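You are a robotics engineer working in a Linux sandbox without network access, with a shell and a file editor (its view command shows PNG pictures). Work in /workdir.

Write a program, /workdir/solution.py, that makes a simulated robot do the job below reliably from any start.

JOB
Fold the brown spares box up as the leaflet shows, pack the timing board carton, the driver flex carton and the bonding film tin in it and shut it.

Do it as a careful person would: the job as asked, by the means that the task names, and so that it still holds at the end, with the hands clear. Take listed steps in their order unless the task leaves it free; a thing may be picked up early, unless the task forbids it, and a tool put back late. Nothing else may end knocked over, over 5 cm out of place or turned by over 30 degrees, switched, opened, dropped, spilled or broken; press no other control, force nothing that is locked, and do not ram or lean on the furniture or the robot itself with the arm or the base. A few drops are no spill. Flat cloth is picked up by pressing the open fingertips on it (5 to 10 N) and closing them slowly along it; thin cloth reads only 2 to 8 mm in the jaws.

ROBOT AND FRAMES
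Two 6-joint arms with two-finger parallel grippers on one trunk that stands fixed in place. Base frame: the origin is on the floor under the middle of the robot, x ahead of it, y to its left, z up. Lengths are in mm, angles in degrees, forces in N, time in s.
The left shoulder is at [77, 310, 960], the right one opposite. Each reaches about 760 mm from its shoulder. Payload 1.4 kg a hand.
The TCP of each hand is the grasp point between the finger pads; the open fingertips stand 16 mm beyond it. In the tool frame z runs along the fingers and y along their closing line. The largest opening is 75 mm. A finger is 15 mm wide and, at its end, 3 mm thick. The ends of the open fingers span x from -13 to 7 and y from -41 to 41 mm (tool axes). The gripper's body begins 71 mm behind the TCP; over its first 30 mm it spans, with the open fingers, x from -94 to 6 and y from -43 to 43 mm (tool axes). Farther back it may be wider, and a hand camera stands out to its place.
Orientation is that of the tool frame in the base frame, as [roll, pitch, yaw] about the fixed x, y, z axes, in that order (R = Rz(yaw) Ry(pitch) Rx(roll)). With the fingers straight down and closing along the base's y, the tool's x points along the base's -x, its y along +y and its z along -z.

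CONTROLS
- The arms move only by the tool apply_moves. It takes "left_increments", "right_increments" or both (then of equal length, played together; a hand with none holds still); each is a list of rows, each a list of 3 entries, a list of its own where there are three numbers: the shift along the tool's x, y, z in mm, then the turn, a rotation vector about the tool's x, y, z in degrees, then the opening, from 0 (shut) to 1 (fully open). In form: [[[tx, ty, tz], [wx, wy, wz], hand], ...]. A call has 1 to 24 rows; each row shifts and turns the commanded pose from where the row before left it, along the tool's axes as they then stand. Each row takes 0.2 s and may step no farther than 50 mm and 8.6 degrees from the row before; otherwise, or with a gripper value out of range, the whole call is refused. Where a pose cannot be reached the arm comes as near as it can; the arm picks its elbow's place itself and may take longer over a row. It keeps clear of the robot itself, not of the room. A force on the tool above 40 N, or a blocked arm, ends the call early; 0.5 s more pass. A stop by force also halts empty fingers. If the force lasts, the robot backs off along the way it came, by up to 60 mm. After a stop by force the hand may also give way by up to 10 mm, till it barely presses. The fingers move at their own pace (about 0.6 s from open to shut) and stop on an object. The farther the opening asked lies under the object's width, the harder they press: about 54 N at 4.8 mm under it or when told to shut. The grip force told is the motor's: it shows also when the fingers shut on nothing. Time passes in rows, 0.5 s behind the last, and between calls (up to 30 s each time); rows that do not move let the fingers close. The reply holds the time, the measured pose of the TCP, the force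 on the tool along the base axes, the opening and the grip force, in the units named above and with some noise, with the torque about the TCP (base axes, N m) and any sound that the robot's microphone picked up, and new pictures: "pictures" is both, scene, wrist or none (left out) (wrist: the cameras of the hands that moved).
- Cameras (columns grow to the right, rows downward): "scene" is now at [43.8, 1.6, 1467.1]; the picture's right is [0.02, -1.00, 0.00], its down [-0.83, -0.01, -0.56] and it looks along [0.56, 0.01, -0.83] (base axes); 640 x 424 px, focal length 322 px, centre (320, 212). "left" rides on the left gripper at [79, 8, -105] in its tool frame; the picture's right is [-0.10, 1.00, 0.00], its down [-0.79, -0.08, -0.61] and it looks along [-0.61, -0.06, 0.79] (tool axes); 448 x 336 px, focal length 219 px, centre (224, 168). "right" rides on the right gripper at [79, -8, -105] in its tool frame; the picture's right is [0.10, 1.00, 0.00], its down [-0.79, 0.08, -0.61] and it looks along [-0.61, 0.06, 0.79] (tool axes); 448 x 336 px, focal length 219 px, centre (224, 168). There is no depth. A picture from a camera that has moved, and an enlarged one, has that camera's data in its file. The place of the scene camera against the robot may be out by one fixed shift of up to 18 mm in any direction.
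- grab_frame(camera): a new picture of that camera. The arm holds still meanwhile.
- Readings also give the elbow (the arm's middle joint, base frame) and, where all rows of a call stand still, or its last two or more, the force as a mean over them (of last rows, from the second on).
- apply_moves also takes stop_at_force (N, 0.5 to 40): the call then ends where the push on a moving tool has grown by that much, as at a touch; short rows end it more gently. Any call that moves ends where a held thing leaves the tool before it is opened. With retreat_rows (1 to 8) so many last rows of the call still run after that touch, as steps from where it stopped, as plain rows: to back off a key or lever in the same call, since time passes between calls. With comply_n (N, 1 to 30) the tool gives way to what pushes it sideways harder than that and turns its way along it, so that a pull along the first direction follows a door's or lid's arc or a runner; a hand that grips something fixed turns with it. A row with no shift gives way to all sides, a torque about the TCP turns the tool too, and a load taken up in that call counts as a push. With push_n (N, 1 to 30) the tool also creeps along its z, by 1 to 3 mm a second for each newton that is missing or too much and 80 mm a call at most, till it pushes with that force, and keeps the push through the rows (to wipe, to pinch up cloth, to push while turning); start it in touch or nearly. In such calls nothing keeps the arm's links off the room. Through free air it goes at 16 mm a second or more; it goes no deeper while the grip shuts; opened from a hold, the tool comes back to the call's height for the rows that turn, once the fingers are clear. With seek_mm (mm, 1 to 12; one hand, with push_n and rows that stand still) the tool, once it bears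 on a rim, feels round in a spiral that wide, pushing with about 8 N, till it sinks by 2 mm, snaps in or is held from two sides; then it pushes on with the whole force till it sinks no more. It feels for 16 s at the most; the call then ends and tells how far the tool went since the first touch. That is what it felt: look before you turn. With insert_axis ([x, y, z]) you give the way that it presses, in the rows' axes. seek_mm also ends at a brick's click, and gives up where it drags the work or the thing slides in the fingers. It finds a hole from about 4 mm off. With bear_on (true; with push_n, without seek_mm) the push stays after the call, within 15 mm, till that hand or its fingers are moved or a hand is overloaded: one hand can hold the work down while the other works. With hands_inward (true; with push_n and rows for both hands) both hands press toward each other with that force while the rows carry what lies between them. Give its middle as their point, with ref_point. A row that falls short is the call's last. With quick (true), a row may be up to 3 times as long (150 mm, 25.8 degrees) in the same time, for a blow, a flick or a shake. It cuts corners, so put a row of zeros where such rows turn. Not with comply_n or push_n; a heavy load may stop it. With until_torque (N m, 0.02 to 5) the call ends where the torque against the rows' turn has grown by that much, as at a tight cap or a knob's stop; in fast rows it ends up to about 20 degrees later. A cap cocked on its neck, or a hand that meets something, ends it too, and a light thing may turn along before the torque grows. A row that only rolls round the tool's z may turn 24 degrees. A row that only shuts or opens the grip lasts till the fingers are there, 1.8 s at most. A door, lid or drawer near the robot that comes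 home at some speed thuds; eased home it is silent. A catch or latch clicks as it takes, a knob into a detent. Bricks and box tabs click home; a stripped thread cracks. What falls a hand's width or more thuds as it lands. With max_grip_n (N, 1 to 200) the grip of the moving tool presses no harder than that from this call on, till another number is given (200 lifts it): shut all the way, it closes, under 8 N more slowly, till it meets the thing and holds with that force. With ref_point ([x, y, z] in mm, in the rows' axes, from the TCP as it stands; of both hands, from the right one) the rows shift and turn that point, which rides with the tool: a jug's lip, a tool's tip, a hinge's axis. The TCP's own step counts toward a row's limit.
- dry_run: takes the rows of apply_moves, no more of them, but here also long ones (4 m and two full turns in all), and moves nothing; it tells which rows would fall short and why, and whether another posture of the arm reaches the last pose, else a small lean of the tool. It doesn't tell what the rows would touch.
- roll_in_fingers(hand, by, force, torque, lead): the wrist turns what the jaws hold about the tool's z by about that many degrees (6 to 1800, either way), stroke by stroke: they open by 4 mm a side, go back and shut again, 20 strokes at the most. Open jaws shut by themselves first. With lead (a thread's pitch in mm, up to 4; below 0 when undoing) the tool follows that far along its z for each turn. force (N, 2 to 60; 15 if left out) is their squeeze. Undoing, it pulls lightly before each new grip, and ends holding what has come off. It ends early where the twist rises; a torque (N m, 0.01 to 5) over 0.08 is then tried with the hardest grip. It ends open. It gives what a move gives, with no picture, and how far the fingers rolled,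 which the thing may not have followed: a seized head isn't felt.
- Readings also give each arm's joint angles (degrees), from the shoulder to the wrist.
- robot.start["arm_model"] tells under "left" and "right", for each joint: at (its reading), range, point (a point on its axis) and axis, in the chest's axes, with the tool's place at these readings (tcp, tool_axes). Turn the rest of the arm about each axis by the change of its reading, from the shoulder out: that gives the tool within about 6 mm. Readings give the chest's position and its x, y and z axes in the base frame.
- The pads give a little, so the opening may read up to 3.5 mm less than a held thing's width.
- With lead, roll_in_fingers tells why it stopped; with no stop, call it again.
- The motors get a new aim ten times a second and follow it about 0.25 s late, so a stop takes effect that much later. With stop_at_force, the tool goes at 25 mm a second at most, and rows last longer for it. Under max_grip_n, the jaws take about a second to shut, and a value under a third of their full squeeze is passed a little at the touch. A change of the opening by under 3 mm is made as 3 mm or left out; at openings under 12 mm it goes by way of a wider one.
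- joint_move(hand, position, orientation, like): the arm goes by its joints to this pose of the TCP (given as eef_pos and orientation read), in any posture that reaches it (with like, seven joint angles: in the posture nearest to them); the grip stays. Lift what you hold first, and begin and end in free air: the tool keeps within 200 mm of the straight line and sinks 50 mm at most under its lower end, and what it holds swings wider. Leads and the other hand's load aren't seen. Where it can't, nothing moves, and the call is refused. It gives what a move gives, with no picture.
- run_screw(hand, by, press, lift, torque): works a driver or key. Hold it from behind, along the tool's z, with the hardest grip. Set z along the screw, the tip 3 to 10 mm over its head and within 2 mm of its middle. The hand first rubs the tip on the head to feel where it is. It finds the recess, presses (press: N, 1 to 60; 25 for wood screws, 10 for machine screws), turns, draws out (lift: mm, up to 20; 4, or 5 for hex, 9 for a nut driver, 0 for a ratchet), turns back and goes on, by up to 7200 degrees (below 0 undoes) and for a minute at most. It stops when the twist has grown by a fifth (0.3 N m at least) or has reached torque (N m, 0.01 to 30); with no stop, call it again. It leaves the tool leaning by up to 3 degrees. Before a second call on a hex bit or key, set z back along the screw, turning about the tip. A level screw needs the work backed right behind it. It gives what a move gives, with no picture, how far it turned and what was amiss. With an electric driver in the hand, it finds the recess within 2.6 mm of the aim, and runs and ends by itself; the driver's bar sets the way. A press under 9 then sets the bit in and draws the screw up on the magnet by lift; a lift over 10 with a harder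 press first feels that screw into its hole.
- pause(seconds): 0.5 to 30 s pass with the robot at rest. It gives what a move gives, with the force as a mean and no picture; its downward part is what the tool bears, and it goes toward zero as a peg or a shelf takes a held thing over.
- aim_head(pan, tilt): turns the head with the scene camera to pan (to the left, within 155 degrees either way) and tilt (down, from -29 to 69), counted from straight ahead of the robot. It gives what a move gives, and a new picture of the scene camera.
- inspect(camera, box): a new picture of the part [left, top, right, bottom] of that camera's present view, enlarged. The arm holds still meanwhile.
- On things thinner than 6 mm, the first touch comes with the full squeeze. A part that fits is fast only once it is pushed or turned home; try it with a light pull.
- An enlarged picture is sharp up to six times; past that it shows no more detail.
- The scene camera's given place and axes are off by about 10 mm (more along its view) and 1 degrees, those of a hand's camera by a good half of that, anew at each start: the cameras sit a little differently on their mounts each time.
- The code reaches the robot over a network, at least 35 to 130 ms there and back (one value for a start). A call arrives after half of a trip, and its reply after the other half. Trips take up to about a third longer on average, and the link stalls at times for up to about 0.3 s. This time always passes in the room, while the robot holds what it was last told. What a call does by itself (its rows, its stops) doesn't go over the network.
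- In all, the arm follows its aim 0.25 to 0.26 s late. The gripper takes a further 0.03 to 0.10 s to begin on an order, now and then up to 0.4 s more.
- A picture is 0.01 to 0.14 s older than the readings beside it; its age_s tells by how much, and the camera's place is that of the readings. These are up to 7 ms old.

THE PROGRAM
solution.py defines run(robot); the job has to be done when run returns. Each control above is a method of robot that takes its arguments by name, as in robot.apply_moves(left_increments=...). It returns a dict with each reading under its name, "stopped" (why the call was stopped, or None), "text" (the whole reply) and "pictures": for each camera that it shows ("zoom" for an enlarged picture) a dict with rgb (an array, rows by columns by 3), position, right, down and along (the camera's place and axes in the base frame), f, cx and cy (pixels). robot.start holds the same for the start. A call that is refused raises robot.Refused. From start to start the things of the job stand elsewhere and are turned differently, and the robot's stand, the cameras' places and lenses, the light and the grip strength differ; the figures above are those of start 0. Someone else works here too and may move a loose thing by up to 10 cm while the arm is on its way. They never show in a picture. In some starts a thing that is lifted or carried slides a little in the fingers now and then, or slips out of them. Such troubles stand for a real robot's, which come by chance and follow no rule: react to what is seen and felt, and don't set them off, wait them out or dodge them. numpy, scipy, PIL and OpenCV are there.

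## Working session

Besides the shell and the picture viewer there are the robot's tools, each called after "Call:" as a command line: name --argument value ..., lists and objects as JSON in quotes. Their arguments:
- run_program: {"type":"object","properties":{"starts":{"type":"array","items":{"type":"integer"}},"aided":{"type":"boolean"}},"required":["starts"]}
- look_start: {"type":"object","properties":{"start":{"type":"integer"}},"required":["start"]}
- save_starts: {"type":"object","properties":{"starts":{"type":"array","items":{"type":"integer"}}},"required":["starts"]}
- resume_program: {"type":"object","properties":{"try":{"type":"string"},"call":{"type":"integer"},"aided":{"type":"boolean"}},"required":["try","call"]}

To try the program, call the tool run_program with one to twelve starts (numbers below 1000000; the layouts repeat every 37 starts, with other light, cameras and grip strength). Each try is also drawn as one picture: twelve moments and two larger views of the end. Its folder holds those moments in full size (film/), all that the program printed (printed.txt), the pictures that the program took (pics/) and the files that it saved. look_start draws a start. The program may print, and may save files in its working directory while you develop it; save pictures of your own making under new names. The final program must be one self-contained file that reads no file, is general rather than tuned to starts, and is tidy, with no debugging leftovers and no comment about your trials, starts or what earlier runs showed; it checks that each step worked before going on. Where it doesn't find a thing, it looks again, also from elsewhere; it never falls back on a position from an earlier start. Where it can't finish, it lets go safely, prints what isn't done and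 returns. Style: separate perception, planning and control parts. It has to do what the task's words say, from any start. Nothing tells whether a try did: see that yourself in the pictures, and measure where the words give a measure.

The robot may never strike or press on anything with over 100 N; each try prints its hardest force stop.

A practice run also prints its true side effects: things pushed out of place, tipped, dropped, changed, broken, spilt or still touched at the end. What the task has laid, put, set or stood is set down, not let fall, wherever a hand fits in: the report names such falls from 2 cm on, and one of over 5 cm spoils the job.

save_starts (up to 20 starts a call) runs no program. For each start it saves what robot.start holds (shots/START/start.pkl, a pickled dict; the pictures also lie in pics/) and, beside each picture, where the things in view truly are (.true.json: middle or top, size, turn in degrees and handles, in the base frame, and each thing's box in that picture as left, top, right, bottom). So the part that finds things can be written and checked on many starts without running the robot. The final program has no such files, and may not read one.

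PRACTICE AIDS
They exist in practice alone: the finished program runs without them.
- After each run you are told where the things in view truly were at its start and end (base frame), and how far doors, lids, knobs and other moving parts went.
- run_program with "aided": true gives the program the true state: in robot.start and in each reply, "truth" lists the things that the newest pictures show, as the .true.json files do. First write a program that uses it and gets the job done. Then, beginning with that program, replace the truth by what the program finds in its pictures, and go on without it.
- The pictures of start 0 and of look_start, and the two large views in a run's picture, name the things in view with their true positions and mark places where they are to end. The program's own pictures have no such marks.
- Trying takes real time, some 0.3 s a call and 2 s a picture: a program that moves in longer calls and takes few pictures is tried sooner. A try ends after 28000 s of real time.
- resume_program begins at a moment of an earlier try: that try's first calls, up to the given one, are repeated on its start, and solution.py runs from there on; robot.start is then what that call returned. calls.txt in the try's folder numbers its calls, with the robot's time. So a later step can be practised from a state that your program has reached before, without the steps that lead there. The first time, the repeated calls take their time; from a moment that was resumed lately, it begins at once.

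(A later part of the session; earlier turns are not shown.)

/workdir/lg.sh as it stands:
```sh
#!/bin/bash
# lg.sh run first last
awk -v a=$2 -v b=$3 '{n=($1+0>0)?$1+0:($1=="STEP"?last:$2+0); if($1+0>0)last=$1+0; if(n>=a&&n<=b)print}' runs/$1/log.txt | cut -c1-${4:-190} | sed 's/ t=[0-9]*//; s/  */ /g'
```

```bash
cd /workdir; cat src2/plan.py
```

```text
from bench import *

# =============================================================================
# Planning: ways through free air
# =============================================================================

HAND_CORNERS = np.array([[x, y, z] for x, z, half in ((6, 16, 41), (-94, -71, 43), (92, -105, 21))
                         for y in (-half, half)])


def upright(heading):
    """The tool pointing straight down, with its x axis (the camera's side) along this level heading."""
    return np.column_stack([heading, np.cross(-Z, heading), -Z])


def leaning(heading, lean):
    """The tool with its camera towards this heading and its top leaning that way too."""
    return rot(np.cross(Z, heading), lean) @ upright(heading)


def tool_at(rotation, place, point=TIP):
    """The pose of the tool that is turned so and has this point of it at this place."""
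    return frame(rotation, place - rotation @ point)


def raised(pose, height):
    return shift(Z * height) @ pose


def drawn_back(pose, distance):
    return pose @ shift(-Z * distance)


def parking_pose(side, table):
    return frame(upright(-X), [260, -side * 440, table + 220])


def lookout_poses(side, table):
    """Poses from which a hand's camera sees its half of the table."""
    return [frame(upright(-X), [x, -side * y, table + 230]) for x, y in ((420, 380), (420, 160), (300, 250))]


def headroom(pose, obstacles):
    """How far the pose has to be raised for the hand to pass over the table and over what stands near it."""
    corners = apply(pose, HAND_CORNERS)
    near = np.linalg.norm(obstacles[:, None, :2] - corners[:, :2], axis=2).min(1) < 75
    floor = obstacles[near, 2].max(initial=obstacles[:, 2].min() + 46) + 20
    return max(0.0, floor - corners[:, 2].min())


def posture_above(arm, pose, height, near):
    """The joint angles for the pose, raised by as much of this height as the arm can reach."""
    for part, seed in product((1, 0.8, 0.6, 0.4, 0), (near, arm.chain.zero)):
        angles = arm.solve(raised(pose, part * height), seed)
        if angles is not None:
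            return angles
    raise Trouble(f'the {arm.hand} hand cannot reach {pose[:3, 3].round()}')


def transit(arm, step, obstacles):
    """A path that rises over the obstacles, swings to above the step's pose and comes straight down to it."""
    first, last = (posture_above(arm, pose, headroom(pose, obstacles), arm.goal.angles) for pose in (arm.aim, step.pose))
    path = arm.line([Step(arm.pose_at(first), push=NO_PUSH)], stride=25)
    swing = np.linspace(first, last, int(np.abs(last - first).max() / 6) + 2)
    heights = ndimage.maximum_filter1d([headroom(arm.pose_at(angles), obstacles) for angles in swing], 3)
    for angles, height in zip(swing[1:], heights[1:]):
        path.append(path[-1].towards(step, 1, posture_above(arm, arm.pose_at(angles), height, angles)))
    return path + arm.line([step], stride=25, last=path[-1])


def margins(arm, poses, opening=0.0):
    """How far the arm has stayed from its joints' limits, from being stretched and from the trunk, up to each pose."""
    found, angles = np.full(len(poses), -np.inf), arm.chain.zero
    for k, pose in enumerate(poses):
        angles = arm.solve(pose, angles, opening)
        if angles is None:
            break
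        readings = angles - arm.offsets
        found[k] = min(arm.chain.joint_margin(angles), arm.chain.joint_margin(readings), arm.chain.trunk_margin(readings, opening))
    return np.minimum.accumulate(found)


def ease(arm, poses, opening=0.0):
    return margins(arm, poses, opening)[-1]


def survey_poses(arm, side, box, count=12):
    """Varied poses from which the hand's camera sees the flat blank, ordered so that the ways are short."""
    chance = np.random.default_rng(0)
    farthest = apply(box, RIM)[:, 0].max() - 60
    postures = []
    for _ in range(800):
        rotation = (rot(Z, side * chance.uniform(-60, 100)) @ rot(X, chance.uniform(-35, 35))
                    @ rot(Y, chance.uniform(-25, 30)) @ upright(-X))
        spot = apply(box, [chance.uniform(-70, 70), chance.uniform(-80, 60), 0])
        pose = tool_at(rotation, spot - rotation @ [-0.4, 0, 0.92] * chance.uniform(180, 250), arm.camera[:3, 3])
        corners = apply(pose, HAND_CORNERS)
        if corners[:, 2].min() > box[2, 3] + 75 and 190 < corners[:, 0].min() and corners[:, 0].max() < farthest:
            if ease(arm, [pose], FULL_OPENING) > 6:
                postures.append(arm.solve(pose, arm.chain.zero))
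        if len(postures) == 5 * count:
            break
    if len(postures) < count:
        raise Trouble(f'the blank lies out of reach of the {arm.hand} hand')
    postures = np.array(postures)
    scaled = postures / postures.std(0)
    chosen = [0]
    while len(chosen) < count:
        chosen.append(np.linalg.norm(scaled[:, None] - scaled[chosen], axis=2).min(1).argmax())
    ordered = [arm.goal.angles]
    while chosen:
        nearest = min(chosen, key=lambda k: np.abs(postures[k] - ordered[-1]).max())
        chosen.remove(nearest)
        ordered.append(postures[nearest])
    return [arm.pose_at(angles) for angles in ordered[1:]]


# =============================================================================
# Planning: where the box stands for each part of the job, and its ways there
# =============================================================================

STATIONS = {'sides': [(370, 0, -90)],                                       # x, y and yaw; the best first
            'front': [(420, -20, -55), (420, -35, -44), (420, -50, -34)],
            'lid': [(478, -105, 22)],
            'shut': [(420, -60, 0)]}
DRAG_SPOTS = [(68, -149), (110, -98), (110, 92), (105, 168), (105, 208), (54, 264)]    # near corners of panels


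def kept_from_leaflet(box, folds, room):
    return shift(X * min(0.0, room.short_of_leaflet(np.vstack(panel_corners(box, folds))).min() - 5)) @ box


def station(name, folds, room, table):
    """The box's pose in which the arms best reach what they have to, as far as the table allows."""
    for x, y, yaw in STATIONS[name]:
        box = kept_from_leaflet(level(max(x, room.edge + 150) if name == 'front' else x, y, table, yaw), folds, room)
        if box[0, 3] > x - 12:
            break
    return box


def sliding_way(box, goal, folds, room):
    """The poses through which the box slides to the goal."""
    return [box] + [kept_from_leaflet(between(box, goal, part), folds, room) for part in np.linspace(0, 1, 9)[1:]]


def stroke_way(box, goal, room, share=1.0):
    """The poses of the flat blank in one stroke towards the goal."""
    middle = apply(box, BLANK_MIDDLE)
    offset = apply(goal, BLANK_MIDDLE) - middle
    offset *= 120 / max(length(offset), 120)
    turn = np.clip(wrap(yaw_of(goal) - yaw_of(box)), -50, 50)
    poses = [shift(offset * part) @ turn_about(middle, Z, turn * part) @ box for part in np.linspace(0, share, 7)]
    return [box] + [kept_from_leaflet(pose, FLAT, room) for pose in poses[1:]]


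def drag_stroke(arms, boxes, room):
    """For each hand, the fingertip's poses that slide the blank through the box poses; None if there are none."""
    tracks = [np.array([apply(box, [side * x, y, CARD]) for box in boxes]) for x, y in DRAG_SPOTS for side in SIDES]
    choices = {LEFT: [], RIGHT: []}
    for (side, arm), track in product(arms.items(), tracks):
        if track[:, 0].min() > max(room.edge + 20, 260) and (side * track[:, 1]).max() < 40:
            towards_foot = (arm.chain.points[0] - track.mean(0)) * [1, 1, 0]
            poses = [tool_at(leaning(towards_foot / length(towards_foot), 20), place) for place in track]
            margin = min(ease(arm, poses), ease(arm, [shift(-20 * X - 7 * Z) @ pose for pose in poses]))
            if margin > 3 and room.short_of_leaflet(track).min() > 80:
                choices[side].append((min(margin, 15), track, poses))
    best, stroke = 0, None
    for (left_margin, left_track, left_poses), (right_margin, right_track, right_poses) in product(*choices.values()):
        gap = (left_track - right_track)[:, 1].min()
        score = min(gap, 220) + 3 * min(left_margin, right_margin)
        if gap > 140 and score > best:
            best, stroke = score, {LEFT: left_poses, RIGHT: right_poses}
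    return stroke


class Footprint:
    """The part of the table that the box sweeps over in the course of the job."""

    CELL = 4.0
    ORIGIN = np.array([0.0, -700.0])

    def __init__(self, box, folds, room, by_way_of=None):
        table, boxes = box[2, 3], [box] if by_way_of is None else sliding_way(box, by_way_of, folds, room)
        sides, front = (station(name, FLAT, room, table) for name in ('sides', 'front'))
        lid, shut = (station(name, TRAY, room, table) for name in ('lid', 'shut'))
        if folds['side', LEFT] < 45:
            for _ in range(5):
                boxes += stroke_way(boxes[-1], sides, room)
        if folds['front'] < 80:
            boxes += sliding_way(boxes[-1], front, FLAT, room)
        sweep = [(each, folds) for each in boxes]
        for first, last in ((boxes[-1], lid), (lid, front), (front, shut)):
            sweep += [(each, TRAY) for each in sliding_way(first, last, TRAY, room)]
        shapes = [(corners[:, :2] - self.ORIGIN) / self.CELL for each in sweep for corners in panel_corners(*each)]
        self.distances = ndimage.distance_transform_edt(filled((350, 250), shapes) == 0) * self.CELL

    def distance(self, points):
        return sample(self.distances, (points[..., :2] - self.ORIGIN) / self.CELL, 0.0)


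# =============================================================================
# Planning: the fingers on the box
# =============================================================================

OUTER, INNER = 1, -1


def crease_frame(name, along=0.0):
    """A frame on the table under this place of a panel's crease: x towards the panel's free edge, z up."""
    panel = PANELS[name]
    outward = np.cross(Z, panel.axis)
    return frame(np.column_stack([outward, -panel.axis, Z]), panel.crease * [1, 1, 0] + along * np.abs(panel.axis))


class Jaws:
    """Steps for jaws that close across a crease. Places and pushes are given along the crease frame's x and z."""

    def __init__(self, crease, facing, lean=0):
        self.crease, self.facing, self.lean = crease, facing, lean
        self.outward = crease[:3, 0]

    def fingertip(self, finger, width):
        return TIP + finger * self.facing * Y * width / 2 + X * 6 * np.sign(self.lean)

    def step(self, finger, x, z, tilt, width, push=(0, 0), opening=None):
        """This finger's tip at a place, with the top of the tool tilted inward."""
        point = self.fingertip(finger, width)
        rotation = rot(Y, -tilt) @ leaning(self.facing * Y, self.lean)
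        return Step(self.crease @ tool_at(rotation, np.array([x, 0, z]), point), width if opening is None else opening,
                    self.crease[:3, :3] @ [push[0], 0, push[1]], point)

    def fingers(self):
        """The makers of steps for the outer finger, for the middle between the fingers and for the inner finger."""
        return [partial(self.step, finger) for finger in (OUTER, 0, INNER)]

    def place(self, pose, finger=0, width=0):
        """Where a fingertip, or else the middle between them, is when the tool has this pose."""
        return apply(inverse(self.crease) @ pose, self.fingertip(finger, width))[::2]


def fingertip_on(box, side, x, y, z, lean, forward=0):
    """The shut fingers of this side's hand on a place of its half of the box, their top leaning outward and forward."""
    return box @ tool_at(rot(Y, side * lean) @ leaning(-Y, forward), np.array([side * x, y, z]))


def side_wall_grip(side):
    return tool_at(upright(-Y), np.array([side * 86.5, 10, CARD + 8]))


def front_wall_grip(x):
    return tool_at(upright(-X), np.array([x, -65.6, 9]))


def box_under(pose, grip, table):
    """The level pose of the box that a hand in this pose holds with this grip."""
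    yaw = yaw_of(pose @ inverse(grip))
    return level(*(pose[:3, 3] - rot(Z, yaw) @ grip[:3, 3])[:2], table, yaw)


def tipped(box, angle):
    """The box tipped forward over the foot of its front wall."""
    return box @ turn_about(np.array([0, -70.35, 0]), X, angle)


def pinch(panel, tip, along, camera, lean, opening, push):
    """The jaws on both faces of a panel. The tip's place and the ways of fingers and camera are those on the flat blank."""
    rotation = np.column_stack([camera, np.cross(along, camera), along]) @ rot(Y, -lean)
    return Step(panel @ tool_at(rotation, np.array(tip) + Z * CARD / 2), opening, panel[:3, 2] * push, TIP)


def ear_pinch(box, ear, angle, opening=0, back=0, push=0, lean=15, radius=36, offset=0):
    name, side = ear
    end = 1 if name == 'back ear' else -1
    panel = box @ panel_poses({**FLAT, ('side', side): 93, ear: angle})[ear]
    tip = [side * (110.7 + back), end * (65.8 + radius), offset]
    return pinch(panel, tip, -side * X, -end * Y, lean, opening, push)


def ear_reach(box, ear, rest, angle, lean, back=0):
    """The open jaws round an ear that rests at a smaller angle than the one to which they are turned."""
    return ear_pinch(box, ear, angle, 46, back, lean=lean, radius=30, offset=-35 * np.tan(np.radians(angle - rest)))


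def ear_sweep(arm, box, ear, rest):
    """The angle and the lean at which the hand takes an ear and the greatest angle to which it turns it; or None."""
    starts = sorted(product(np.arange(rest, rest + 51, 4), range(15, 46, 5)), key=lambda start: 2 * start[0] + start[1])
    start = next((each for each in starts if ease(arm, [ear_reach(box, ear, rest, *each).pose], 46) > 5), None)
    ends = np.arange(80, 161, 5)
    end = ends[margins(arm, [ear_pinch(box, ear, angle).pose for angle in ends], 20) > 2].max(initial=0)
    return (*start, end) if start and end >= 125 else None


def lid_hold(box, side):
    return fingertip_on(box, side, 72, 148, CARD + 1, 30, 16)


def ear_station(arms, box, folds, room, side):
    """A pose of the box in which this side's ears can be folded: its present one, if that will do."""
    def will_do(pose):
        return ease(arms[-side], [lid_hold(pose, -side)]) > 4 and all(
            ear_sweep(arms[side], pose, ear, folds[ear]) for ear in ears_to_fold(folds, side))

    if will_do(box):
        return box
    x, y, yaw = STATIONS['sides'][0]
    for error, turn in product((10, 5, 0), (0, 8, 16)):
        pose = kept_from_leaflet(level(x, y, box[2, 3], yaw - side * turn), folds, room)
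        if will_do(shift(-error * X) @ pose):
            return pose
    raise Trouble('there is no room to fold the ears')


def ears_to_fold(folds, side):
    return [ear for ear in (('back ear', side), ('front ear', side)) if folds[ear] < 80]


def wing_pinch(box, side, slope, angle, opening=0, back=0):
    panel = box @ panel_poses({**FLAT, 'back': slope, ('wing', side): angle})['wing', side]
    return pinch(panel, [side * 108, 210 + back, 0], -Y, -side * X, -5, opening, 0)


def flap_pinch(box, slope, angle, opening=0, back=0):
    panel = box @ panel_poses({**FLAT, 'back': slope, 'flap': angle})['flap']
    return pinch(panel, [-20, 258.8 + back, 0], -Y, -X, 15, opening, 0)


def lid_pinch(box, slope, bend=0, opening=0, back=0, push=0):
    """The jaws on the lid from beyond its flap. They push as if at the top of the back wall, to spare the lid's crease."""
    poses = panel_poses({**FLAT, 'back': slope, 'lid': bend})
    wall = box @ poses['back']
    pose = pinch(box @ poses['lid'], [-20, 219.8 + back, 0], -Y, -X, 15, opening, 0).pose
    return Step(pose, opening, wall[:3, 2] * push, apply(inverse(pose) @ wall, [0, 113.8, CARD / 2]))


def counter_hold(box, grip, slope, lift):
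    """The hand on the front wall, holding the box down against this lift on the lid."""
    inset = lift * (70 + 138 * cos(slope)) / 4 / max(lift, 5)
    return Step(box @ grip, push=-Z * 4 * min(lift, 5), point=apply(inverse(grip), grip[:3, 3] + [0, inset, -16]))


def lid_spot(slope, bend):
    """The place on the outside of the lid at which a finger pushes it, along x and z of the back crease's frame."""
    face = CARD / 2 * direction(slope + bend - 90)
    return [0, CARD / 2] + 44.8 * direction(slope) + 55 * direction(slope + bend) + face


def lid_push(jaws, slope, bend, rake, push=0, offset=(0, 0), opening=0):
    """A finger on the outside of the lid, with the tool raked by this much from the level."""
    return jaws.step(INNER, *lid_spot(slope, bend) + offset, rake - 90, opening, push * direction(slope + bend + 90))


def lid_straddle(jaws, bend, on_lid, on_wall):
    """One finger behind the upright back wall and the other on the lid, pushing with these forces."""
    span = lid_spot(90, bend) - [CARD / 2, 37]
    rake = np.degrees(np.arctan2(-span[0], span[1]))
    step = jaws.step(INNER, *lid_spot(90, bend), rake - 90, length(span), on_lid * direction(180 + bend) - [on_wall, 0])
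    step.point = jaws.fingertip((on_wall - on_lid) / (on_wall + on_lid) if on_wall else INNER, length(span))
    return step


def flap_spot(bend, angle):
    """The place on the outside of the flap at which a finger pushes it, along x and z of the front crease's frame."""
    y, z = 128 * direction(90 + bend) + 25 * direction(90 + bend + angle) + CARD / 2 * direction(bend + angle)
    return np.array([-138 - y, 44.8 + CARD / 2 + z])


def shoehorn(jaws, place, push=0):
    """One steep finger for the flap to slide on. With the other finger outside the front wall, it ends inside that wall."""
    return jaws.step(INNER, *place, -28, 21, (-push, 0))


# =============================================================================
# Planning: picking and placing the items
# =============================================================================

class Grasp:
    """A way for a hand to hold an item."""

    PLAY = 14.0     # of the open jaws round the item

    def __init__(self, side, item, yaw, lean):
        self.side, self.item, self.lean = side, item, lean
        self.pose = tool_at(leaning(rot(Z, yaw) @ X, lean), Z * (4 + 6 * sin(abs(lean))))
        self.width = item.size[0 if yaw % 180 == 90 else 1]

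    def step(self, place, height=0.0, opening=0.0, push=0.0):
        return Step(raised(place, height) @ self.pose, opening, -Z * push, TIP)

    def clearance(self, place, obstacles):
        """How far the open hand, round the item in this place, stays from the obstacles."""
        x, y, z = apply(inverse(place @ self.pose), obstacles).T
        depth, y = TIP[2] - z, np.abs(y)
        face = (self.width + self.PLAY) / 2 + np.interp(depth, (0, 28, 80), (2.5, 5.5, 24))
        finger = np.max([-depth, x - 6.5, 0.77 * (-5.5 - 0.84 * depth - x), y - face], axis=0)
        palm = np.max([87 - depth, x - 6.5, -94 - x, y - 45], axis=0)
        camera = np.max([105 - depth, x - 95, -x, y - 24], axis=0)
        return np.min([finger, palm, camera])


def carrying_way(item, first, last, box, obstacles):
    """The poses of an item on a way as low as may be, from above one place to above another, round the box's lid."""
    start, end = (apply(inverse(box), pose[:3, 3]) for pose in (first, last))
    places = [first, last]
    if abs(end[0]) < 86 and abs(start[0]) > 170 and start[1] > end[1]:
        places.insert(1, shift(box[:3, 0] * (np.sign(start[0]) * 170 - end[0])) @ last)
    way = [first] + [between(one, other, part) for one, other in zip(places, places[1:])
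                     for part in np.linspace(0, 1, steps_between(one, other, 12, 5) + 1)[1:]]
    tops = [obstacles[np.linalg.norm(obstacles[:, :2] - pose[:2, 3], axis=1) < item.radius + 15, 2]
            .max(initial=box[2, 3] + 10) for pose in way]
    return [raised(pose, top + 10 - pose[2, 3]) for pose, top in zip(way, ndimage.maximum_filter1d(tops, 5))]


def choose_grasp(arms, item, place, targets, box, obstacles):
    """The grasp with which a hand best takes the item from its place to one of the targets, and that target."""
    options = []
    for side, yaw, lean in product(SIDES, range(0, 360, item.symmetry), (0, 15, -15)):
        grasp = Grasp(side, item, yaw, lean)
        at_place = grasp.clearance(place, obstacles)
        for rank, target in enumerate(targets):
            clearance = min(at_place, grasp.clearance(target, obstacles))
            distance = length((place[:3, 3] - arms[side].chain.points[0])[:2])
            if clearance > 0:
                options.append((min(clearance, 9) - apart(place, target)[1] / 60 - abs(lean) / 15 - distance / 100 - rank / 99,
                                grasp, target))
    for _, grasp, target in sorted(options, key=lambda option: -option[0]):
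        arm = arms[grasp.side]
        if all(ease(arm, [pose @ grasp.pose], FULL_OPENING) > 5 for pose in (place, target)):
            way = [raised(place, 50), *carrying_way(item, place, target, box, obstacles)[::2], target]
            if ease(arm, [pose @ grasp.pose for pose in way], FULL_OPENING) > 3:
                return grasp, target
    raise Trouble(f'there is no way to take the {item.name} where it has to go')


def free_places(item, place, others, footprint, room):
    """Poses for the item on the table, out of the box's way and clear of the other items; the nearest first."""
    spots = cuboid(np.arange(300, 540, 20), np.arange(-420, 421, 20), (place[2, 3],))
    free = ((footprint.distance(spots) > item.radius + 45) & (spots[:, 0] > room.edge + item.radius + 35)
            & (room.short_of_leaflet(spots) > 130))
    for other, pose in others.items():
        free &= np.linalg.norm(spots - pose[:3, 3], axis=1) > item.radius + other.radius + 35
    nearest = sorted(spots[free], key=lambda spot: length(spot - place[:3, 3]))[:8]
    return [frame(place[:3, :3], spot) for spot in nearest]
```

```bash
cd /workdir; cat dev2/h.py; ./lg.sh 072_start2 1 400 220 | tail -60; cat runs/072_start2/text.txt | tail -5; ls runs/072_start2
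```

```text
"""Dev harness: logs truth, saves state after each step, resumes from a saved state."""
import sys,pickle,time,os; sys.path.insert(0,'/workdir/src2'); sys.dont_write_bytecode=True
import job,bench,ctl; from job import *
np.set_printoptions(precision=1,suppress=True,linewidth=200)
NAMES={'front wall':'front','wall top':'top','inner wall':'inner','back wall':'back','lid':'lid','lid flap':'flap'}
for s_,w_ in ((LEFT,'left'),(RIGHT,'right')): NAMES.update({w_+' side':('side',s_),w_+' front ear':('front ear',s_),w_+' back ear':('back ear',s_),w_+' lid wing':('wing',s_)})
def short(n): return n if isinstance(n,str) else 'LR'[n[1]>0]+''.join(w[0] for w in n[0].split())
def who(depth=2):
    f=sys._getframe(depth)
    while f.f_back and (f.f_code.co_filename.endswith(('ctl.py','h.py','bench.py')) and not f.f_code.co_filename.endswith('job.py') or f.f_code.co_name in('go','approach','park','press_on','let_up','look')): f=f.f_back
    return f'{f.f_code.co_name}:{f.f_lineno}'
def log(*a):
    with open('log.txt','a') as f: print(*a,file=f)
class Spy:
    def __init__(s,robot,n=0,truth=None):
        s.robot=robot; s.start=robot.start; s.n=n; s.truth=truth or {}; s.Refused=robot.Refused; s.see(robot.start)
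    def see(s,r):
        for t in r.get('truth',None) or []: s.truth[t['name'].replace('brown spares box ','')]=t
        return r
    def __getattr__(s,name):
        def f(*a,**k):
            s.n+=1; r=s.see(getattr(s.robot,name)(*a,**k))
            if r.get('stopped'): print('  !!',s.n,who(),r['stopped'])
            if 'left_joint angles' in r and name!='grab_frame':
                line=f"{s.n} {who()} t={r['clock']:.0f} {ang()} {tbox()} {r.get('heard') or ''}"
                if 'raise_front' in line and 'inner wall' in s.truth: line+=' iz=%d'%(s.truth['inner wall']['centre'][2]-741)
                for side,arm in H.arms.items():
                    if arm.hand+'_increments' in k:
                        q=arm.reading; arm.read(r); B=inverse(H.bench.box)
                        line+=f" |{arm.hand[0]} {apply(B@arm.pose,arm.goal.point).round()} miss{(B[:3,:3]@arm.miss).round()} F{(-B[:3,:3]@np.array(r[arm.hand+'_contact_force'])).round()} w{arm.width}"
                log(line.replace('. ',' ').replace('.]',']').replace('  ',' ').replace('  ',' ').replace('[ ','['))
                with open('text.txt','a') as f: f.write(f"--- {s.n}\n"+r['text'][:r['text'].find('truth')]+'\n')
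            return r
        return f
_L={}
def tfolds(): return {NAMES[k]:t['now'] for k,t in H.rig.robot.truth.items() if k in NAMES and 'now' in t}
def ang(full=False):
    F=tfolds(); out=' '.join(f'{short(k)}={v:.0f}' for k,v in F.items() if (abs(v)>1.5 if full else abs(v-_L.get(k,0))>1.5))
    _L.update({k:v for k,v in F.items() if full or abs(v-_L.get(k,0))>1.5}); return out
def tbox():
    t=H.rig.robot.truth.get('brown spares box'); return '' if t is None else '(%d,%d,%d%s)'%(*t['centre'][:2],t['yaw'],',tilt %d'%t['tilt'] if t['tilt'] else '')
def hook():
    fb,lb,cv=Bench.find_box,bench.locate_box,Rig.close_view; last={}
    def locate(view,box,folds,free):
        r=lb(view,box,folds,free); last['share']=r[2]; n=H.rig.robot.n
        im=view.rgb.copy(); im[view.hidden>0]//=2; c,_=cv2.findContours(np.uint8(view.silhouette(r[0],r[1])),cv2.RETR_LIST,cv2.CHAIN_APPROX_NONE); cv2.drawContours(im,c,-1,(0,255,255),1)
        cv2.imwrite(f'fit_{n:03d}.jpg',im[...,::-1]); pickle.dump((view.rgb,view.pose,view.focal,view.centre,view.hidden>0,H.rig.casts['scene'],box,folds,free,tfolds()),open(f'fit_{n:03d}.pkl','wb')); return r
    def find_box(s,*free,**k):
        try: fb(s,*free,**k)
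        finally:
            t=H.rig.robot.truth.get('brown spares box'); F=tfolds()
            log(f"  LOOK {H.rig.robot.n} {who()} share {last.get('share',0):.2f}",*( [s.box[:2,3]-t['centre'][:2],'%.1f'%wrap(yaw_of(s.box)-t['yaw'])] if t else []),*[f'{short(n)} {s.folds[n]:.0f}/{F.get(n,0):.0f}' for n in free])
    bench.locate_box=locate; Bench.find_box=find_box
    si=Bench.spot_item
    def spot(s,view,item,near):
        ok=si(s,view,item,near); t=H.rig.robot.truth.get(item.name); n=H.rig.robot.n
        pickle.dump((view.rgb,view.pose,view.focal,view.centre,view.colours.astype('f2'),item.name,near),open(f'item_{n:03d}.pkl','wb'))
        log(f"  ITEM {n} {who()} {item.name}",ok,*([s.items[item][:2,3]-t['centre'][:2],'%.1f'%wrap(yaw_of(s.items[item])-t['yaw'],item.symmetry),'z',t['centre'][2],t['tilt']] if t and ok else [])); return ok
    Bench.spot_item=spot
    mb,hm=Bench.measure_box,Bench.box_has_moved
    def moved(s):
        n=H.rig.robot.n; r=hm(s)
        if H.rig.robot.n>n+1:
            log('  SUSPECT',n,who(),r,tbox()); v=H.rig.head; cv2.imwrite(f'moved_{n:03d}.png',np.hstack([v.rgb[...,::-1],np.uint8(np.dstack([v.card,s.last_card,v.silhouette(s.box,s.folds)])*255)]))
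        return r
    Bench.box_has_moved=moved
    ca=Arm.calibrate
    def cal(s,x):
        r=ca(s,x); log('  CAL',s.hand,len(x),'%.2f'%r,s.offsets,apply(s.mount,s.chain.points[0])-s.chain.points[0]); return r
    Arm.calibrate=cal
def save(name):
    sp=H.rig.robot; H.rig.robot=None; items=H.bench.items; H.bench.items={ITEMS.index(i):p for i,p in items.items()}
    pickle.dump((H,sp.n,sp.truth),open(f'{name}.pkl','wb')); H.rig.robot=sp; H.bench.items=items
def begin(robot,path=None):
    global H
    if path is None: H=Hands(Spy(robot))
    else:
        H,n,truth=pickle.load(open(f'/workdir/runs/{path}.pkl','rb')); H.rig.robot=Spy(robot,n,truth); H.bench.items={ITEMS[i]:p for i,p in H.bench.items.items()}
    hook(); return H
def steps(which,quiet=()):
    for k in which:
        name,step,creases=job_steps()[k]; ok=attempt(H,name,step,creases); save(f's{k}')
        line=f'{k} {name[:20]} {"" if ok else "FAILED "}call {H.rig.robot.n} t={H.rig.clock:.0f} {tbox()} {ang(True)}'; log('STEP',line)
        if k not in quiet or not ok: print(line)
        if not ok: return False
    return True

def whole(robot):
    begin(robot); ok=steps(range(16),quiet=range(15))
    with suppress(Trouble): H.park(*SIDES)
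293 roll_front:338 front=79 (416,-35,-29) |r [20 -82 78] miss[-0 3 2] F[1 3 -2] w44.1
294 roll_front:338 front=84 (416,-35,-29) |r [21 -76 77] miss[1 2 1] F[2 3 -2] w44.1
295 roll_front:338 front=87 (416,-35,-29) |r [21 -72 77] miss[1 1 1] F[-0 2 -1] w44.1
296 roll_front:338 Rfe=90 front=90 (416,-35,-29) |r [20 -67 76] miss[0 0 -0] F[-1 3 -2] w44.1
297 roll_front:338 top=9 (416,-35,-29) |r [18 -65 70] miss[-2 -3 -4] F[2 3 -2] w43.8
298 roll_front:338 top=14 inner=10 (416,-35,-29) |r [18 -62 69] miss[-2 -5 -3] F[2 6 -4] w43.8
299 roll_front:338 top=29 inner=12 (416,-35,-29) |r [18 -55 65] miss[-2 -2 -5] F[2 6 -3] w43.8
300 roll_front:338 Rfe=91 top=36 (416,-35,-29) |r [18 -52 63] miss[-2 -3 -4] F[1 5 -3] w43.8
301 roll_front:338 top=47 (416,-35,-29) |r [18 -49 60] miss[-2 -4 -4] F[2 7 -4] w43.8
302 roll_front:338 top=60 (416,-35,-29) |r [19 -44 57] miss[-1 -2 -4] F[2 6 -4] w43.8
303 roll_front:340 Rfe=93 top=64 inner=10 (416,-35,-29) |r [20 -53 44] miss[0 2 -2] F[1 5 -2] w44.1
304 roll_front:340 top=67 inner=14 (416,-35,-29) |r [21 -70 29] miss[1 0 -4] F[0 7 -5] w41.1
305 roll_front:340 (416,-35,-29) |r [20 -70 31] miss[-0 1 -2] F[1 9 -4] w41.1
306 roll_front:340 top=69 inner=19 (416,-35,-29) |r [20 -70 32] miss[0 1 -2] F[1 8 -5] w39.0
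307 roll_front:340 inner=22 (416,-35,-29) |r [20 -71 33] miss[0 -0 -1] F[2 8 -3] w38.4
308 roll_front:340 (416,-35,-29) |r [20 -70 35] miss[0 0 1] F[2 8 -4] w38.1
309 roll_front:340 top=71 inner=27 (416,-35,-29) |r [20 -70 35] miss[-0 0 0] F[1 7 -5] w36.3
310 roll_front:340 inner=31 (416,-35,-29) |r [20 -71 36] miss[0 -0 1] F[1 8 -4] w35.4
311 roll_front:340 inner=35 (416,-35,-29) |r [20 -70 36] miss[-0 1 2] F[1 8 -4] w35.4
312 roll_front:340 inner=42 (416,-35,-29) |r [20 -70 35] miss[0 0 3] F[3 9 -5] w33.0
313 roll_front:340 inner=46 (416,-35,-29) |r [20 -70 36] miss[-0 0 4] F[-0 8 -7] w32.7
314 roll_front:340 inner=49 (416,-35,-29) |r [21 -69 36] miss[1 1 7] F[-1 4 -10] w30.3
315 roll_front:340 inner=61 (414,-36,-30,tilt 1) |r [18 -75 38] miss[-2 -5 12] F[-0 -0 1] w25.2
316 roll_front:340 (414,-36,-30,tilt 1) 
317 roll_front:340 (414,-36,-30,tilt 1) 
318 roll_front:340 (414,-36,-30) |l [-86 2 7] miss[-9 2 4] F[5 -7 -24] w2.7 |r [19 -73 34] miss[-1 -3 8] F[-1 6 -11] w25.2
319 roll_front:340 inner=79 (412,-37,-30,tilt 1) |r [15 -77 36] miss[-5 -7 14] F[-0 1 0] w18.6
320 roll_front:340 (412,-37,-30,tilt 1) 
321 roll_front:340 Rfe=92 (412,-37,-30,tilt 1) 
322 roll_front:340 (413,-37,-30) |l [-86 2 6] miss[-9 2 4] F[3 -4 -25] w2.7 |r [18 -74 33] miss[-2 -4 11] F[1 8 -13] w18.3
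323 roll_front:340 inner=92 (413,-37,-30) |r [18 -74 31] miss[-2 -3 11] F[-1 2 -9] w14.7
324 roll_front:343 Rfe=90 top=69 inner=111 (413,-37,-30) |r [18 -76 31] miss[-2 -6 11] F[-2 2 -10] w9.0
325 roll_front:344 (413,-37,-30) |r [20 -70 32] miss[-0 -1 13] F[-3 -2 -8] w8.4
326 leave_wall:65 (413,-37,-30) |l [-87 7 68] miss[1 -1 -1] F[-0 -0 1] w20.4
327 latch_front:354 (413,-37,-30) |l [-72 -69 71] miss[-1 2 -1] F[-3 0 1] w0.0
328 latch_front:355 (413,-37,-30) |l [-68 -70 52] miss[-3 0 -4] F[2 0 -0] w0.0
329 latch_front:356 (413,-37,-30) |l [-61 -70 58] miss[4 0 2] F[-0 -1 0] w0.0
330 latch_front:356 (413,-37,-30) |l [-66 -70 55] miss[-1 0 -1] F[-0 -0 -0] w0.0
331 latch_front:357 (413,-37,-30) |l [-67 -71 44] miss[-5 -0 -3] F[7 1 -26] w0.0
332 latch_front:360 top=71 inner=105 (413,-37,-30) |r [21 -71 31] miss[1 -1 -0] F[0 -1 1] w13.5
333 latch_front:361 (413,-37,-30) |r [21 -71 31] miss[1 -1 -0] F[0 0 -0] w13.5
334 latch_front:360 (414,-38,-30) |r [21 -70 31] miss[1 -0 -0] F[2 1 -0] w10.5
335 latch_front:361 (414,-38,-30) |r [21 -70 31] miss[1 -0 -0] F[2 0 -0] w10.2
336 latch_front:360 (414,-38,-30) |r [22 -68 34] miss[2 1 2] F[0 -1 1] w14.4
337 latch_front:361 Ls=90 (414,-38,-30) |r [22 -68 34] miss[2 1 2] F[1 0 -0] w14.4
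338 latch_front:360 inner=110 (414,-38,-30) |r [22 -70 34] miss[2 -0 2] F[0 -1 -1] w8.7
339 latch_front:361 (414,-38,-30) |r [22 -70 34] miss[2 -0 2] F[-0 -1 0] w8.7
340 latch_front:360 inner=108 (414,-38,-30) |r [22 -70 34] miss[2 -0 3] F[-1 0 1] w16.5
341 latch_front:361 (414,-38,-30) |r [22 -70 34] miss[2 -0 3] F[-1 -0 0] w16.5
342 latch_front:360 inner=110 (414,-38,-30) |r [23 -70 34] miss[3 -1 3] F[1 -1 -0] w9.0
343 latch_front:361 (414,-38,-30) |r [23 -70 34] miss[3 -1 3] F[-1 -1 -0] w9.0
344 latch_front:360 Rs=89 top=86 inner=93 (414,-38,-30) click, click |r [23 -70 34] miss[3 -0 3] F[1 1 1] w13.8
345 latch_front:361 (414,-38,-30) |r [23 -70 34] miss[3 -0 2] F[-1 -1 0] w13.8
346 latch_front:364 (414,-38,-30) |r [23 -70 34] miss[3 -0 2] F[-1 -1 -0] w30.0
347 latch_front:365 (415,-38,-30) |l [-67 -70 60] miss[-1 0 -0] F[-2 0 1] w0.0
348 latch_front:366 (415,-38,-30) |l [-90 -68 112] miss[-1 2 -1] F[-0 -1 1] w0.0 |r [22 -70 69] miss[2 -0 -1] F[-1 -1 -0] w30.0
349 fold_front:290 (415,-38,-30) |l [-343 329 201] miss[20 -7 -3] F[-0 0 0] w0.0 |r [69 -430 205] miss[1 1 1] F[-2 -1 -0] w30.0
350 fold_front:290 (415,-38,-30) |l [-362 335 205] miss[1 -1 1] F[-0 0 0] w0.0 |r [69 -430 205] miss[1 1 1] F[-1 -1 -0] w30.0
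 LOOK 352 fold_front:290 share 0.89 [-3.8 2.2] -0.1 front 89/89
STEP 10 roll the front wall call 352 (415,-38,-30) Ls=89 Lbe=87 Lfe=90 Rfe=90 Rs=89 front=89 top=88 inner=91 Rbe=87
left joints allow a turn about the tool's z of: [90.0, -150.0]
right joints allow a turn about the tool's z of: [160.0, -80.0]
chest position: [0.0, -0.0, 960.1]
chest axes: [[1.0, 0.0, 0.0], [0.0, 1.0, 0.0], [0.0, 0.0, 1.0]]
head pan, tilt: [1.4, 66.6
calls.txt
film
film.png
fit_280.jpg
fit_280.pkl
fit_289.jpg
fit_289.pkl
fit_352.jpg
fit_352.pkl
item_267.pkl
item_268.pkl
log.txt
pics
printed.txt
s10.pkl
solution.py
text.txt
```

```bash
cd /workdir; cat src2/blank.py | sed -n 1,110p
```

```text
from geo import *

# =============================================================================
# The box. Its frame lies on the table under the middle of its base: x to the
# right, y towards the lid, z up. A crease reads 0 when flat and 90 when folded.
# =============================================================================

CARD = 2.7
LEFT, RIGHT = SIDES = (-1, 1)
BLANK_MIDDLE = np.array([0, 56.0, 0])


def mirrored(outline):
    return [(-x, y) for x, y in outline[::-1]]


def symmetric(half):
    return half + mirrored(half)


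class Panel:
    """A flat part of the blank and the crease that joins it to its parent."""

    def __init__(self, parent, crease, axis, outline):
        self.parent = parent
        self.crease = np.array([*crease, CARD / 2])
        self.axis = np.array(axis, float)
        self.outline = np.array(outline, float)


def die_cut():
    """The panels by name, parents first, with their outlines counter-clockwise."""
    panels = {
        'base': Panel(None, (0, 0), X, symmetric([(86.5, -69), (86.5, 69)])),
        'front': Panel('base', (0, -69), -X, symmetric([(88, -114.2), (88, -74), (86.8, -69)])),
        'top': Panel('front', (0, -114.2), -X, symmetric([(83.5, -120.9), (83.9, -114.2)])),
        'inner': Panel('top', (0, -120.9), -X, symmetric(
            [(29.9, -162.7), (31.8, -165.7), (63.3, -165.7), (65.1, -162.7), (81, -162.7), (83.5, -120.9)])),
        'back': Panel('base', (0, 69), X, symmetric([(86.5, 69), (86.5, 113.8)])),
        'lid': Panel('back', (0, 113.8), X, symmetric([(82.9, 113.8), (82.9, 241.8)])),
        'flap': Panel('lid', (0, 241.8), X, symmetric([(77.1, 241.8), (65.7, 278.8)])),
    }
    for side, place in ((RIGHT, list), (LEFT, mirrored)):
        panels['side', side] = Panel('base', (86.5 * side, 0), -side * Y, place(
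            [(86.5, -65.8), (131.7, -65.8), (131.7, 65.8), (86.5, 65.8)]))
        panels['front ear', side] = Panel(('side', side), (0, -65.8), -X, place(
            [(89.9, -65.8), (89.9, -123.6), (119.8, -123.6), (129.7, -103.4), (129.7, -65.8)]))
        panels['back ear', side] = Panel(('side', side), (0, 65.8), X, place(
            [(89.9, 65.8), (129.7, 65.8), (129.7, 98.5), (120.1, 117.8), (89.9, 117.8)]))
        panels['wing', side] = Panel('lid', (82 * side, 0), -side * Y, place(
            [(82, 120.4), (89.3, 121.8), (97.9, 128.3), (107.8, 140.5), (119.3, 160.8), (119.3, 220.8), (82, 236)]))
    return panels


PANELS = die_cut()
SLOTS = [np.array(place([(29.4, -64), (29.4, -59.8), (66.1, -59.8), (66.1, -64)])) for place in (list, mirrored)]


def panel_poses(folds):
    """For each panel, the pose that takes it from the flat blank to where these crease angles put it."""
    poses = {'base': np.eye(4)}
    for name, panel in PANELS.items():
        if panel.parent:
            poses[name] = poses[panel.parent] @ turn_about(panel.crease, panel.axis, folds[name])
    return poses


def on_card(point):
    def within(outline):
        return cv2.pointPolygonTest(np.float32(outline), (float(point[0]), float(point[1])), True) > -0.01
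    return any(within(panel.outline) for panel in PANELS.values()) and not any(map(within, SLOTS))


def edge_points(outline):
    """Points 5 mm apart along an outline, and its direction at each."""
    samples = []
    for first, last in zip(outline, np.roll(outline, -1, 0)):
        span = length(last - first)
        along = np.r_[last - first, 0] / span
        count = int(span / 5) if span > 8 else 0
        samples += [(np.r_[first, 0] + along * (2.5 + (span - 5) * (k + 0.5) / count), along) for k in range(count)]
    return np.array(samples).transpose(1, 0, 2)


def flat_rim():
    """Points along the cut edges of the flat blank, their directions, and the ways that lead off the card."""
    outlines = [panel.outline for panel in PANELS.values()] + SLOTS
    points, tangents = np.hstack([edge_points(outline) for outline in outlines])
    normals = np.cross(tangents, Z)
    cut = [not on_card(point) for point in points + 1.2 * normals]
    return points[cut] + Z * CARD, tangents[cut], normals[cut]


RIM, RIM_TANGENTS, RIM_NORMALS = flat_rim()
RIM_SLITS = np.array([on_card(point) for point in RIM + 6 * RIM_NORMALS])
EDGES = {name: edge_points(panel.outline) for name, panel in PANELS.items()}
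CORNERS = {name: np.array([[*corner, z] for z in (0, CARD) for corner in panel.outline])
           for name, panel in PANELS.items()}


def panel_corners(box, folds):
    return [apply(box @ pose, CORNERS[name]) for name, pose in panel_poses(folds).items()]


def panel_edges(box, folds, along=0.0):
    """Points along all edges of all panels, on both faces; each moved on by so much along its edge."""
    return np.vstack([apply(box @ pose, EDGES[name][0] + along * EDGES[name][1] + Z * face)
                      for name, pose in panel_poses(folds).items() for face in (0, CARD)])
```

```bash
cd /workdir; for r in $(ls -d runs/06[5-9]* runs/07[01]*); do if grep -q latch_front $r/log.txt 2>/dev/null; then echo "== $r"; grep -E "latch_front|roll_front" $r/log.txt | sed 's/ t=[0-9]*//; s/  */ /g' | awk '/latch_front/{if(!s){print p2; print p1; s=1} c++; if(c>=3&&c<=9)print} {p2=p1;p1=$0}' | cut -c1-150; fi; done
```

```text
== runs/066_start12
236 roll_front:322 top=67 inner=21 Rfe=93 (432,4,-48) |r [25 -19 49] miss[5 19 -6] F[1 2 -5] w54.6
237 roll_front:322 top=69 inner=25 (432,4,-48) |r [25 -19 47] miss[5 17 -2] F[0 -1 -3] w54.6
240 latch_front:343 front=89 inner=80 Rfe=91 (431,2,-49) |r [26 -41 20] miss[6 4 -12] F[-1 1 -5] w22.8
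283 latch_front:341 Lfe=105 Rfe=105 (446,-11,-49) |r [19 -38 53] miss[-1 -2 4] F[-1 5 -13] w25.8
284 latch_front:342 top=43 inner=53 (446,-11,-49) |r [19 -40 52] miss[-1 -3 8] F[-1 4 -20] w20.1
285 latch_front:343 inner=68 (446,-11,-49) |r [19 -48 48] miss[-1 -3 16] F[-2 7 -14] w14.7
292 latch_front:351 (447,-10,-50) |l [-52 -39 130] miss[19 26 58] F[-2 -1 1] w0.0
293 latch_front:352 (447,-10,-50) |l [-46 -40 111] miss[19 25 55] F[0 0 -1] w0.0
294 latch_front:353 (447,-10,-50) |l [-41 -54 81] miss[24 11 25] F[3 0 -1] w0.0
== runs/067_start12
236 roll_front:325 top=67 inner=19 Rfe=93 (429,1,-49) |r [24 -19 51] miss[4 19 -4] F[1 2 -3] w54.3
237 roll_front:325 top=69 inner=22 (429,1,-49) |r [24 -18 49] miss[4 18 -0] F[0 -2 -3] w54.6
240 latch_front:346 inner=73 (428,0,-49) |r [25 -41 22] miss[5 4 -10] F[-0 2 -2] w24.3
250 latch_front:354 (428,-1,-50) |l [-70 -62 73] miss[1 -1 1] F[-2 -0 1] w0.0
251 latch_front:355 (428,-1,-50) |l [-67 -63 53] miss[-2 -2 -3] F[1 -0 -1] w0.0
252 latch_front:356 (428,-1,-50) |l [-60 -62 58] miss[5 -0 2] F[-2 -0 1] w0.0
253 latch_front:356 (428,-1,-50) |l [-66 -61 55] miss[-1 1 -1] F[-2 0 1] w0.0
254 latch_front:356 (428,-1,-50) |l [-66 -61 56] miss[-1 1 -1] F[-1 -0 1] w0.0
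255 latch_front:357 (428,-1,-50,tilt 1) |l [-62 -62 47] miss[-0 -0 0] F[7 1 -27] w0.0
== runs/070_start0
255 roll_front:325 Rfe=92 top=68 inner=23 (438,-10,-50) |r [23 -22 48] miss[3 16 -7] F[1 2 -6] w53.8
256 roll_front:325 inner=30 (438,-10,-50) |r [24 -22 44] miss[4 14 -5] F[1 -2 -3] w54.1
259 latch_front:346 inner=75 (437,-11,-51) |r [23 -42 21] miss[3 3 -11] F[0 2 -3] w23.0
266 latch_front:354 (437,-11,-51) |l [-72 -62 74] miss[-1 -0 2] F[-2 -0 1] w0.0
267 latch_front:355 (437,-11,-51) |l [-65 -62 59] miss[0 0 3] F[1 -0 -1] w0.0
268 latch_front:356 (437,-11,-51) |l [-66 -63 54] miss[-1 -1 -2] F[-0 -0 -0] w0.0
269 latch_front:356 back=-0 (437,-11,-51) |l [-65 -62 56] miss[-0 0 0] F[2 0 0] w0.0
270 latch_front:357 (437,-11,-51,tilt 1) |l [-59 -61 48] miss[3 1 1] F[5 2 -25] w0.0
271 latch_front:358 inner=108 (437,-11,-51) |r [17 -63 11] miss[-3 -1 -4] F[-0 0 -0] w29.7
== runs/070_start18
289 roll_front:325 inner=21 top=68 (438,0,-49) |r [23 -20 49] miss[3 18 -6] F[1 -1 -5] w53.6
290 roll_front:325 inner=23 top=69 (438,0,-49) |r [23 -20 47] miss[3 16 -2] F[1 -3 -3] w53.9
293 latch_front:346 inner=68 (438,-2,-50) |r [23 -41 21] miss[3 4 -11] F[-0 1 -3] w25.7
300 latch_front:354 (437,-2,-50) |l [-69 -63 72] miss[2 0 1] F[-2 -0 0] w0.0
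301 latch_front:355 (437,-2,-50) |l [-63 -64 55] miss[2 -1 -1] F[2 1 -1] w0.0
302 latch_front:356 (437,-2,-50) |l [-63 -63 56] miss[2 0 -0] F[-0 -0 1] w0.0
303 latch_front:356 (437,-2,-50) |l [-66 -63 55] miss[-1 0 -1] F[-1 -0 0] w0.0
304 latch_front:357 top=70 (437,-2,-50,tilt 1) |l [-64 -66 48] miss[-2 -3 1] F[6 1 -27] w0.0
305 latch_front:358 inner=91 top=88 (438,-2,-50) click, click |r [20 -63 18] miss[0 -0 3] F[1 2 -0] w29.4
== runs/071_start15
250 roll_front:322 top=67 inner=27 (415,-41,-30) |r [27 -22 45] miss[7 16 -10] F[0 0 -5] w53.6
251 roll_front:322 top=69 inner=32 (415,-41,-30) |r [28 -22 42] miss[8 14 -7] F[-2 -2 -2] w53.8
254 latch_front:343 inner=71 (415,-42,-30) |r [26 -41 21] miss[6 4 -11] F[2 3 -2] w28.3
261 latch_front:351 (415,-42,-31) |l [-73 -63 72] miss[-2 1 0] F[-1 0 1] w0.0
262 latch_front:352 (415,-42,-31) |l [-69 -64 54] miss[-4 1 -2] F[2 -1 -0] w0.0
263 latch_front:353 (415,-42,-31) |l [-65 -64 56] miss[0 0 -0] F[1 -1 -1] w0.0
264 latch_front:354 (415,-42,-31) |l [-61 -61 47] miss[1 4 -0] F[6 0 -26] w0.0
265 latch_front:355 front=88 top=83 inner=82 (415,-42,-31) |r [25 -68 16] miss[5 -3 1] F[-1 -1 -1] w29.6
266 latch_front:356 Ls=90 front=87 top=67 (413,-51,-33) |l [-65 -65 64] miss[1 -0 4] F[-1 0 0] w0.0
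== runs/071_start17
344 roll_front:322 front=61 top=22 (424,-9,-51) |r [28 -33 34] miss[8 5 -21] F[-0 1 -1] w54.1
345 roll_front:322 front=48 (424,-9,-51) |r [31 -40 26] miss[11 -4 -23] F[-1 -1 1] w54.0
348 latch_front:343 Rs=85 front=68 top=17 inner=-1 (423,-10,-51) |r [28 -56 22] miss[8 -11 -10] F[-0 4 -9] w20.8
358 latch_front:351 (422,-11,-52) |l [-70 -60 72] miss[1 5 0] F[0 -3 0] w0.0
359 latch_front:352 (422,-11,-51) |l [-65 -60 54] miss[0 4 -2] F[2 -0 -0] w0.0
360 latch_front:353 (422,-11,-51) |l [-64 -60 54] miss[1 5 -2] F[-1 -1 1] w0.0
361 latch_front:353 (421,-11,-51) |l [-64 -60 55] miss[1 4 -2] F[-1 -3 1] w0.0
362 latch_front:353 (421,-11,-51) |l [-64 -61 55] miss[1 4 -2] F[-1 -3 2] w0.0
363 latch_front:353 (420,-11,-50) |l [-64 -64 56] miss[1 1 -1] F[-2 -2 2] w0.0
== runs/071_start2
290 roll_front:322 Rfe=93 top=68 inner=26 (418,-36,-29) |r [19 -30 48] miss[-1 8 -7] F[0 4 -6] w54.3
291 roll_front:322 top=70 inner=29 (418,-36,-29) |r [20 -31 46] miss[-0 5 -3] F[-0 0 -6] w54.3
294 latch_front:343 (417,-38,-30) |r [20 -40 25] miss[0 5 -7] F[2 2 -3] w21.6
323 latch_front:341 Lfe=93 Rfe=94 front=88 (419,-50,-31) |r [26 -29 55] miss[6 7 6] F[-1 3 -11] w25.2
324 latch_front:342 front=91 (419,-50,-31) |r [26 -30 54] miss[6 7 10] F[-2 3 -18] w19.2
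325 latch_front:343 top=67 inner=36 (419,-50,-31) |r [26 -37 49] miss[6 8 17] F[-0 5 -14] w13.8
332 latch_front:351 (419,-50,-31) |l [-70 -52 72] miss[1 2 -0] F[-2 -0 0] w0.0
333 latch_front:352 (419,-50,-31) |l [-66 -54 54] miss[-1 0 -2] F[2 -0 -1] w0.0
334 latch_front:353 (419,-50,-31) |l [-62 -55 58] miss[3 -1 2] F[-0 0 1] w0.0
== runs/071_start6
341 roll_front:322 front=62 top=22 (441,-10,-50) |r [29 -35 34] miss[9 3 -21] F[0 3 -2] w54.2
342 roll_front:322 front=49 (441,-10,-50) |r [34 -39 26] miss[14 -3 -23] F[0 -1 1] w54.2
345 latch_front:343 front=59 top=24 (441,-11,-50) |r [29 -61 20] miss[9 -16 -12] F[-0 4 -7] w27.9
352 latch_front:351 (441,-11,-51) |l [-72 -61 72] miss[-0 3 0] F[-3 -2 1] w0.0
353 latch_front:352 (441,-11,-51) |l [-66 -61 55] miss[-1 4 -2] F[2 -1 -1] w0.0
354 latch_front:353 (441,-11,-51) |l [-65 -61 56] miss[-0 4 -1] F[1 -2 1] w0.0
355 latch_front:353 (441,-11,-51) |l [-66 -60 55] miss[-1 4 -1] F[2 -2 2] w0.0
356 latch_front:353 (441,-11,-51) |l [-65 -61 55] miss[-0 4 -1] F[1 -4 1] w0.0
357 latch_front:353 (441,-11,-51,tilt 1) |l [-66 -61 56] miss[-1 3 -1] F[-1 -3 2] w0.0
== runs/071_start7
299 roll_front:322 top=67 inner=26 (411,-15,-38) |r [26 -21 46] miss[6 17 -9] F[1 2 -5] w53.6
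300 roll_front:322 inner=33 (411,-15,-38) |r [26 -21 42] miss[6 15 -7] F[-0 -0 -4] w53.6
303 latch_front:343 inner=80 (411,-17,-39) |r [25 -45 20] miss[5 0 -12] F[-0 3 -3] w23.9
313 latch_front:351 (411,-17,-39) |l [-70 -65 73] miss[1 0 1] F[-3 0 1] w0.0
314 latch_front:352 (411,-17,-39) |l [-67 -65 53] miss[-2 1 -3] F[1 0 -0] w0.0
315 latch_front:353 (411,-17,-39) |l [-65 -67 55] miss[-0 -1 -1] F[2 0 1] w0.0
316 latch_front:353 (411,-17,-39) |l [-64 -66 57] miss[1 -1 1] F[-1 0 1] w0.0
317 latch_front:353 (411,-17,-39) |l [-64 -66 57] miss[1 0 1] F[-0 0 1] w0.0
318 latch_front:353 (411,-17,-39) |l [-66 -65 55] miss[-1 1 -1] F[-1 -0 1] w0.0
```

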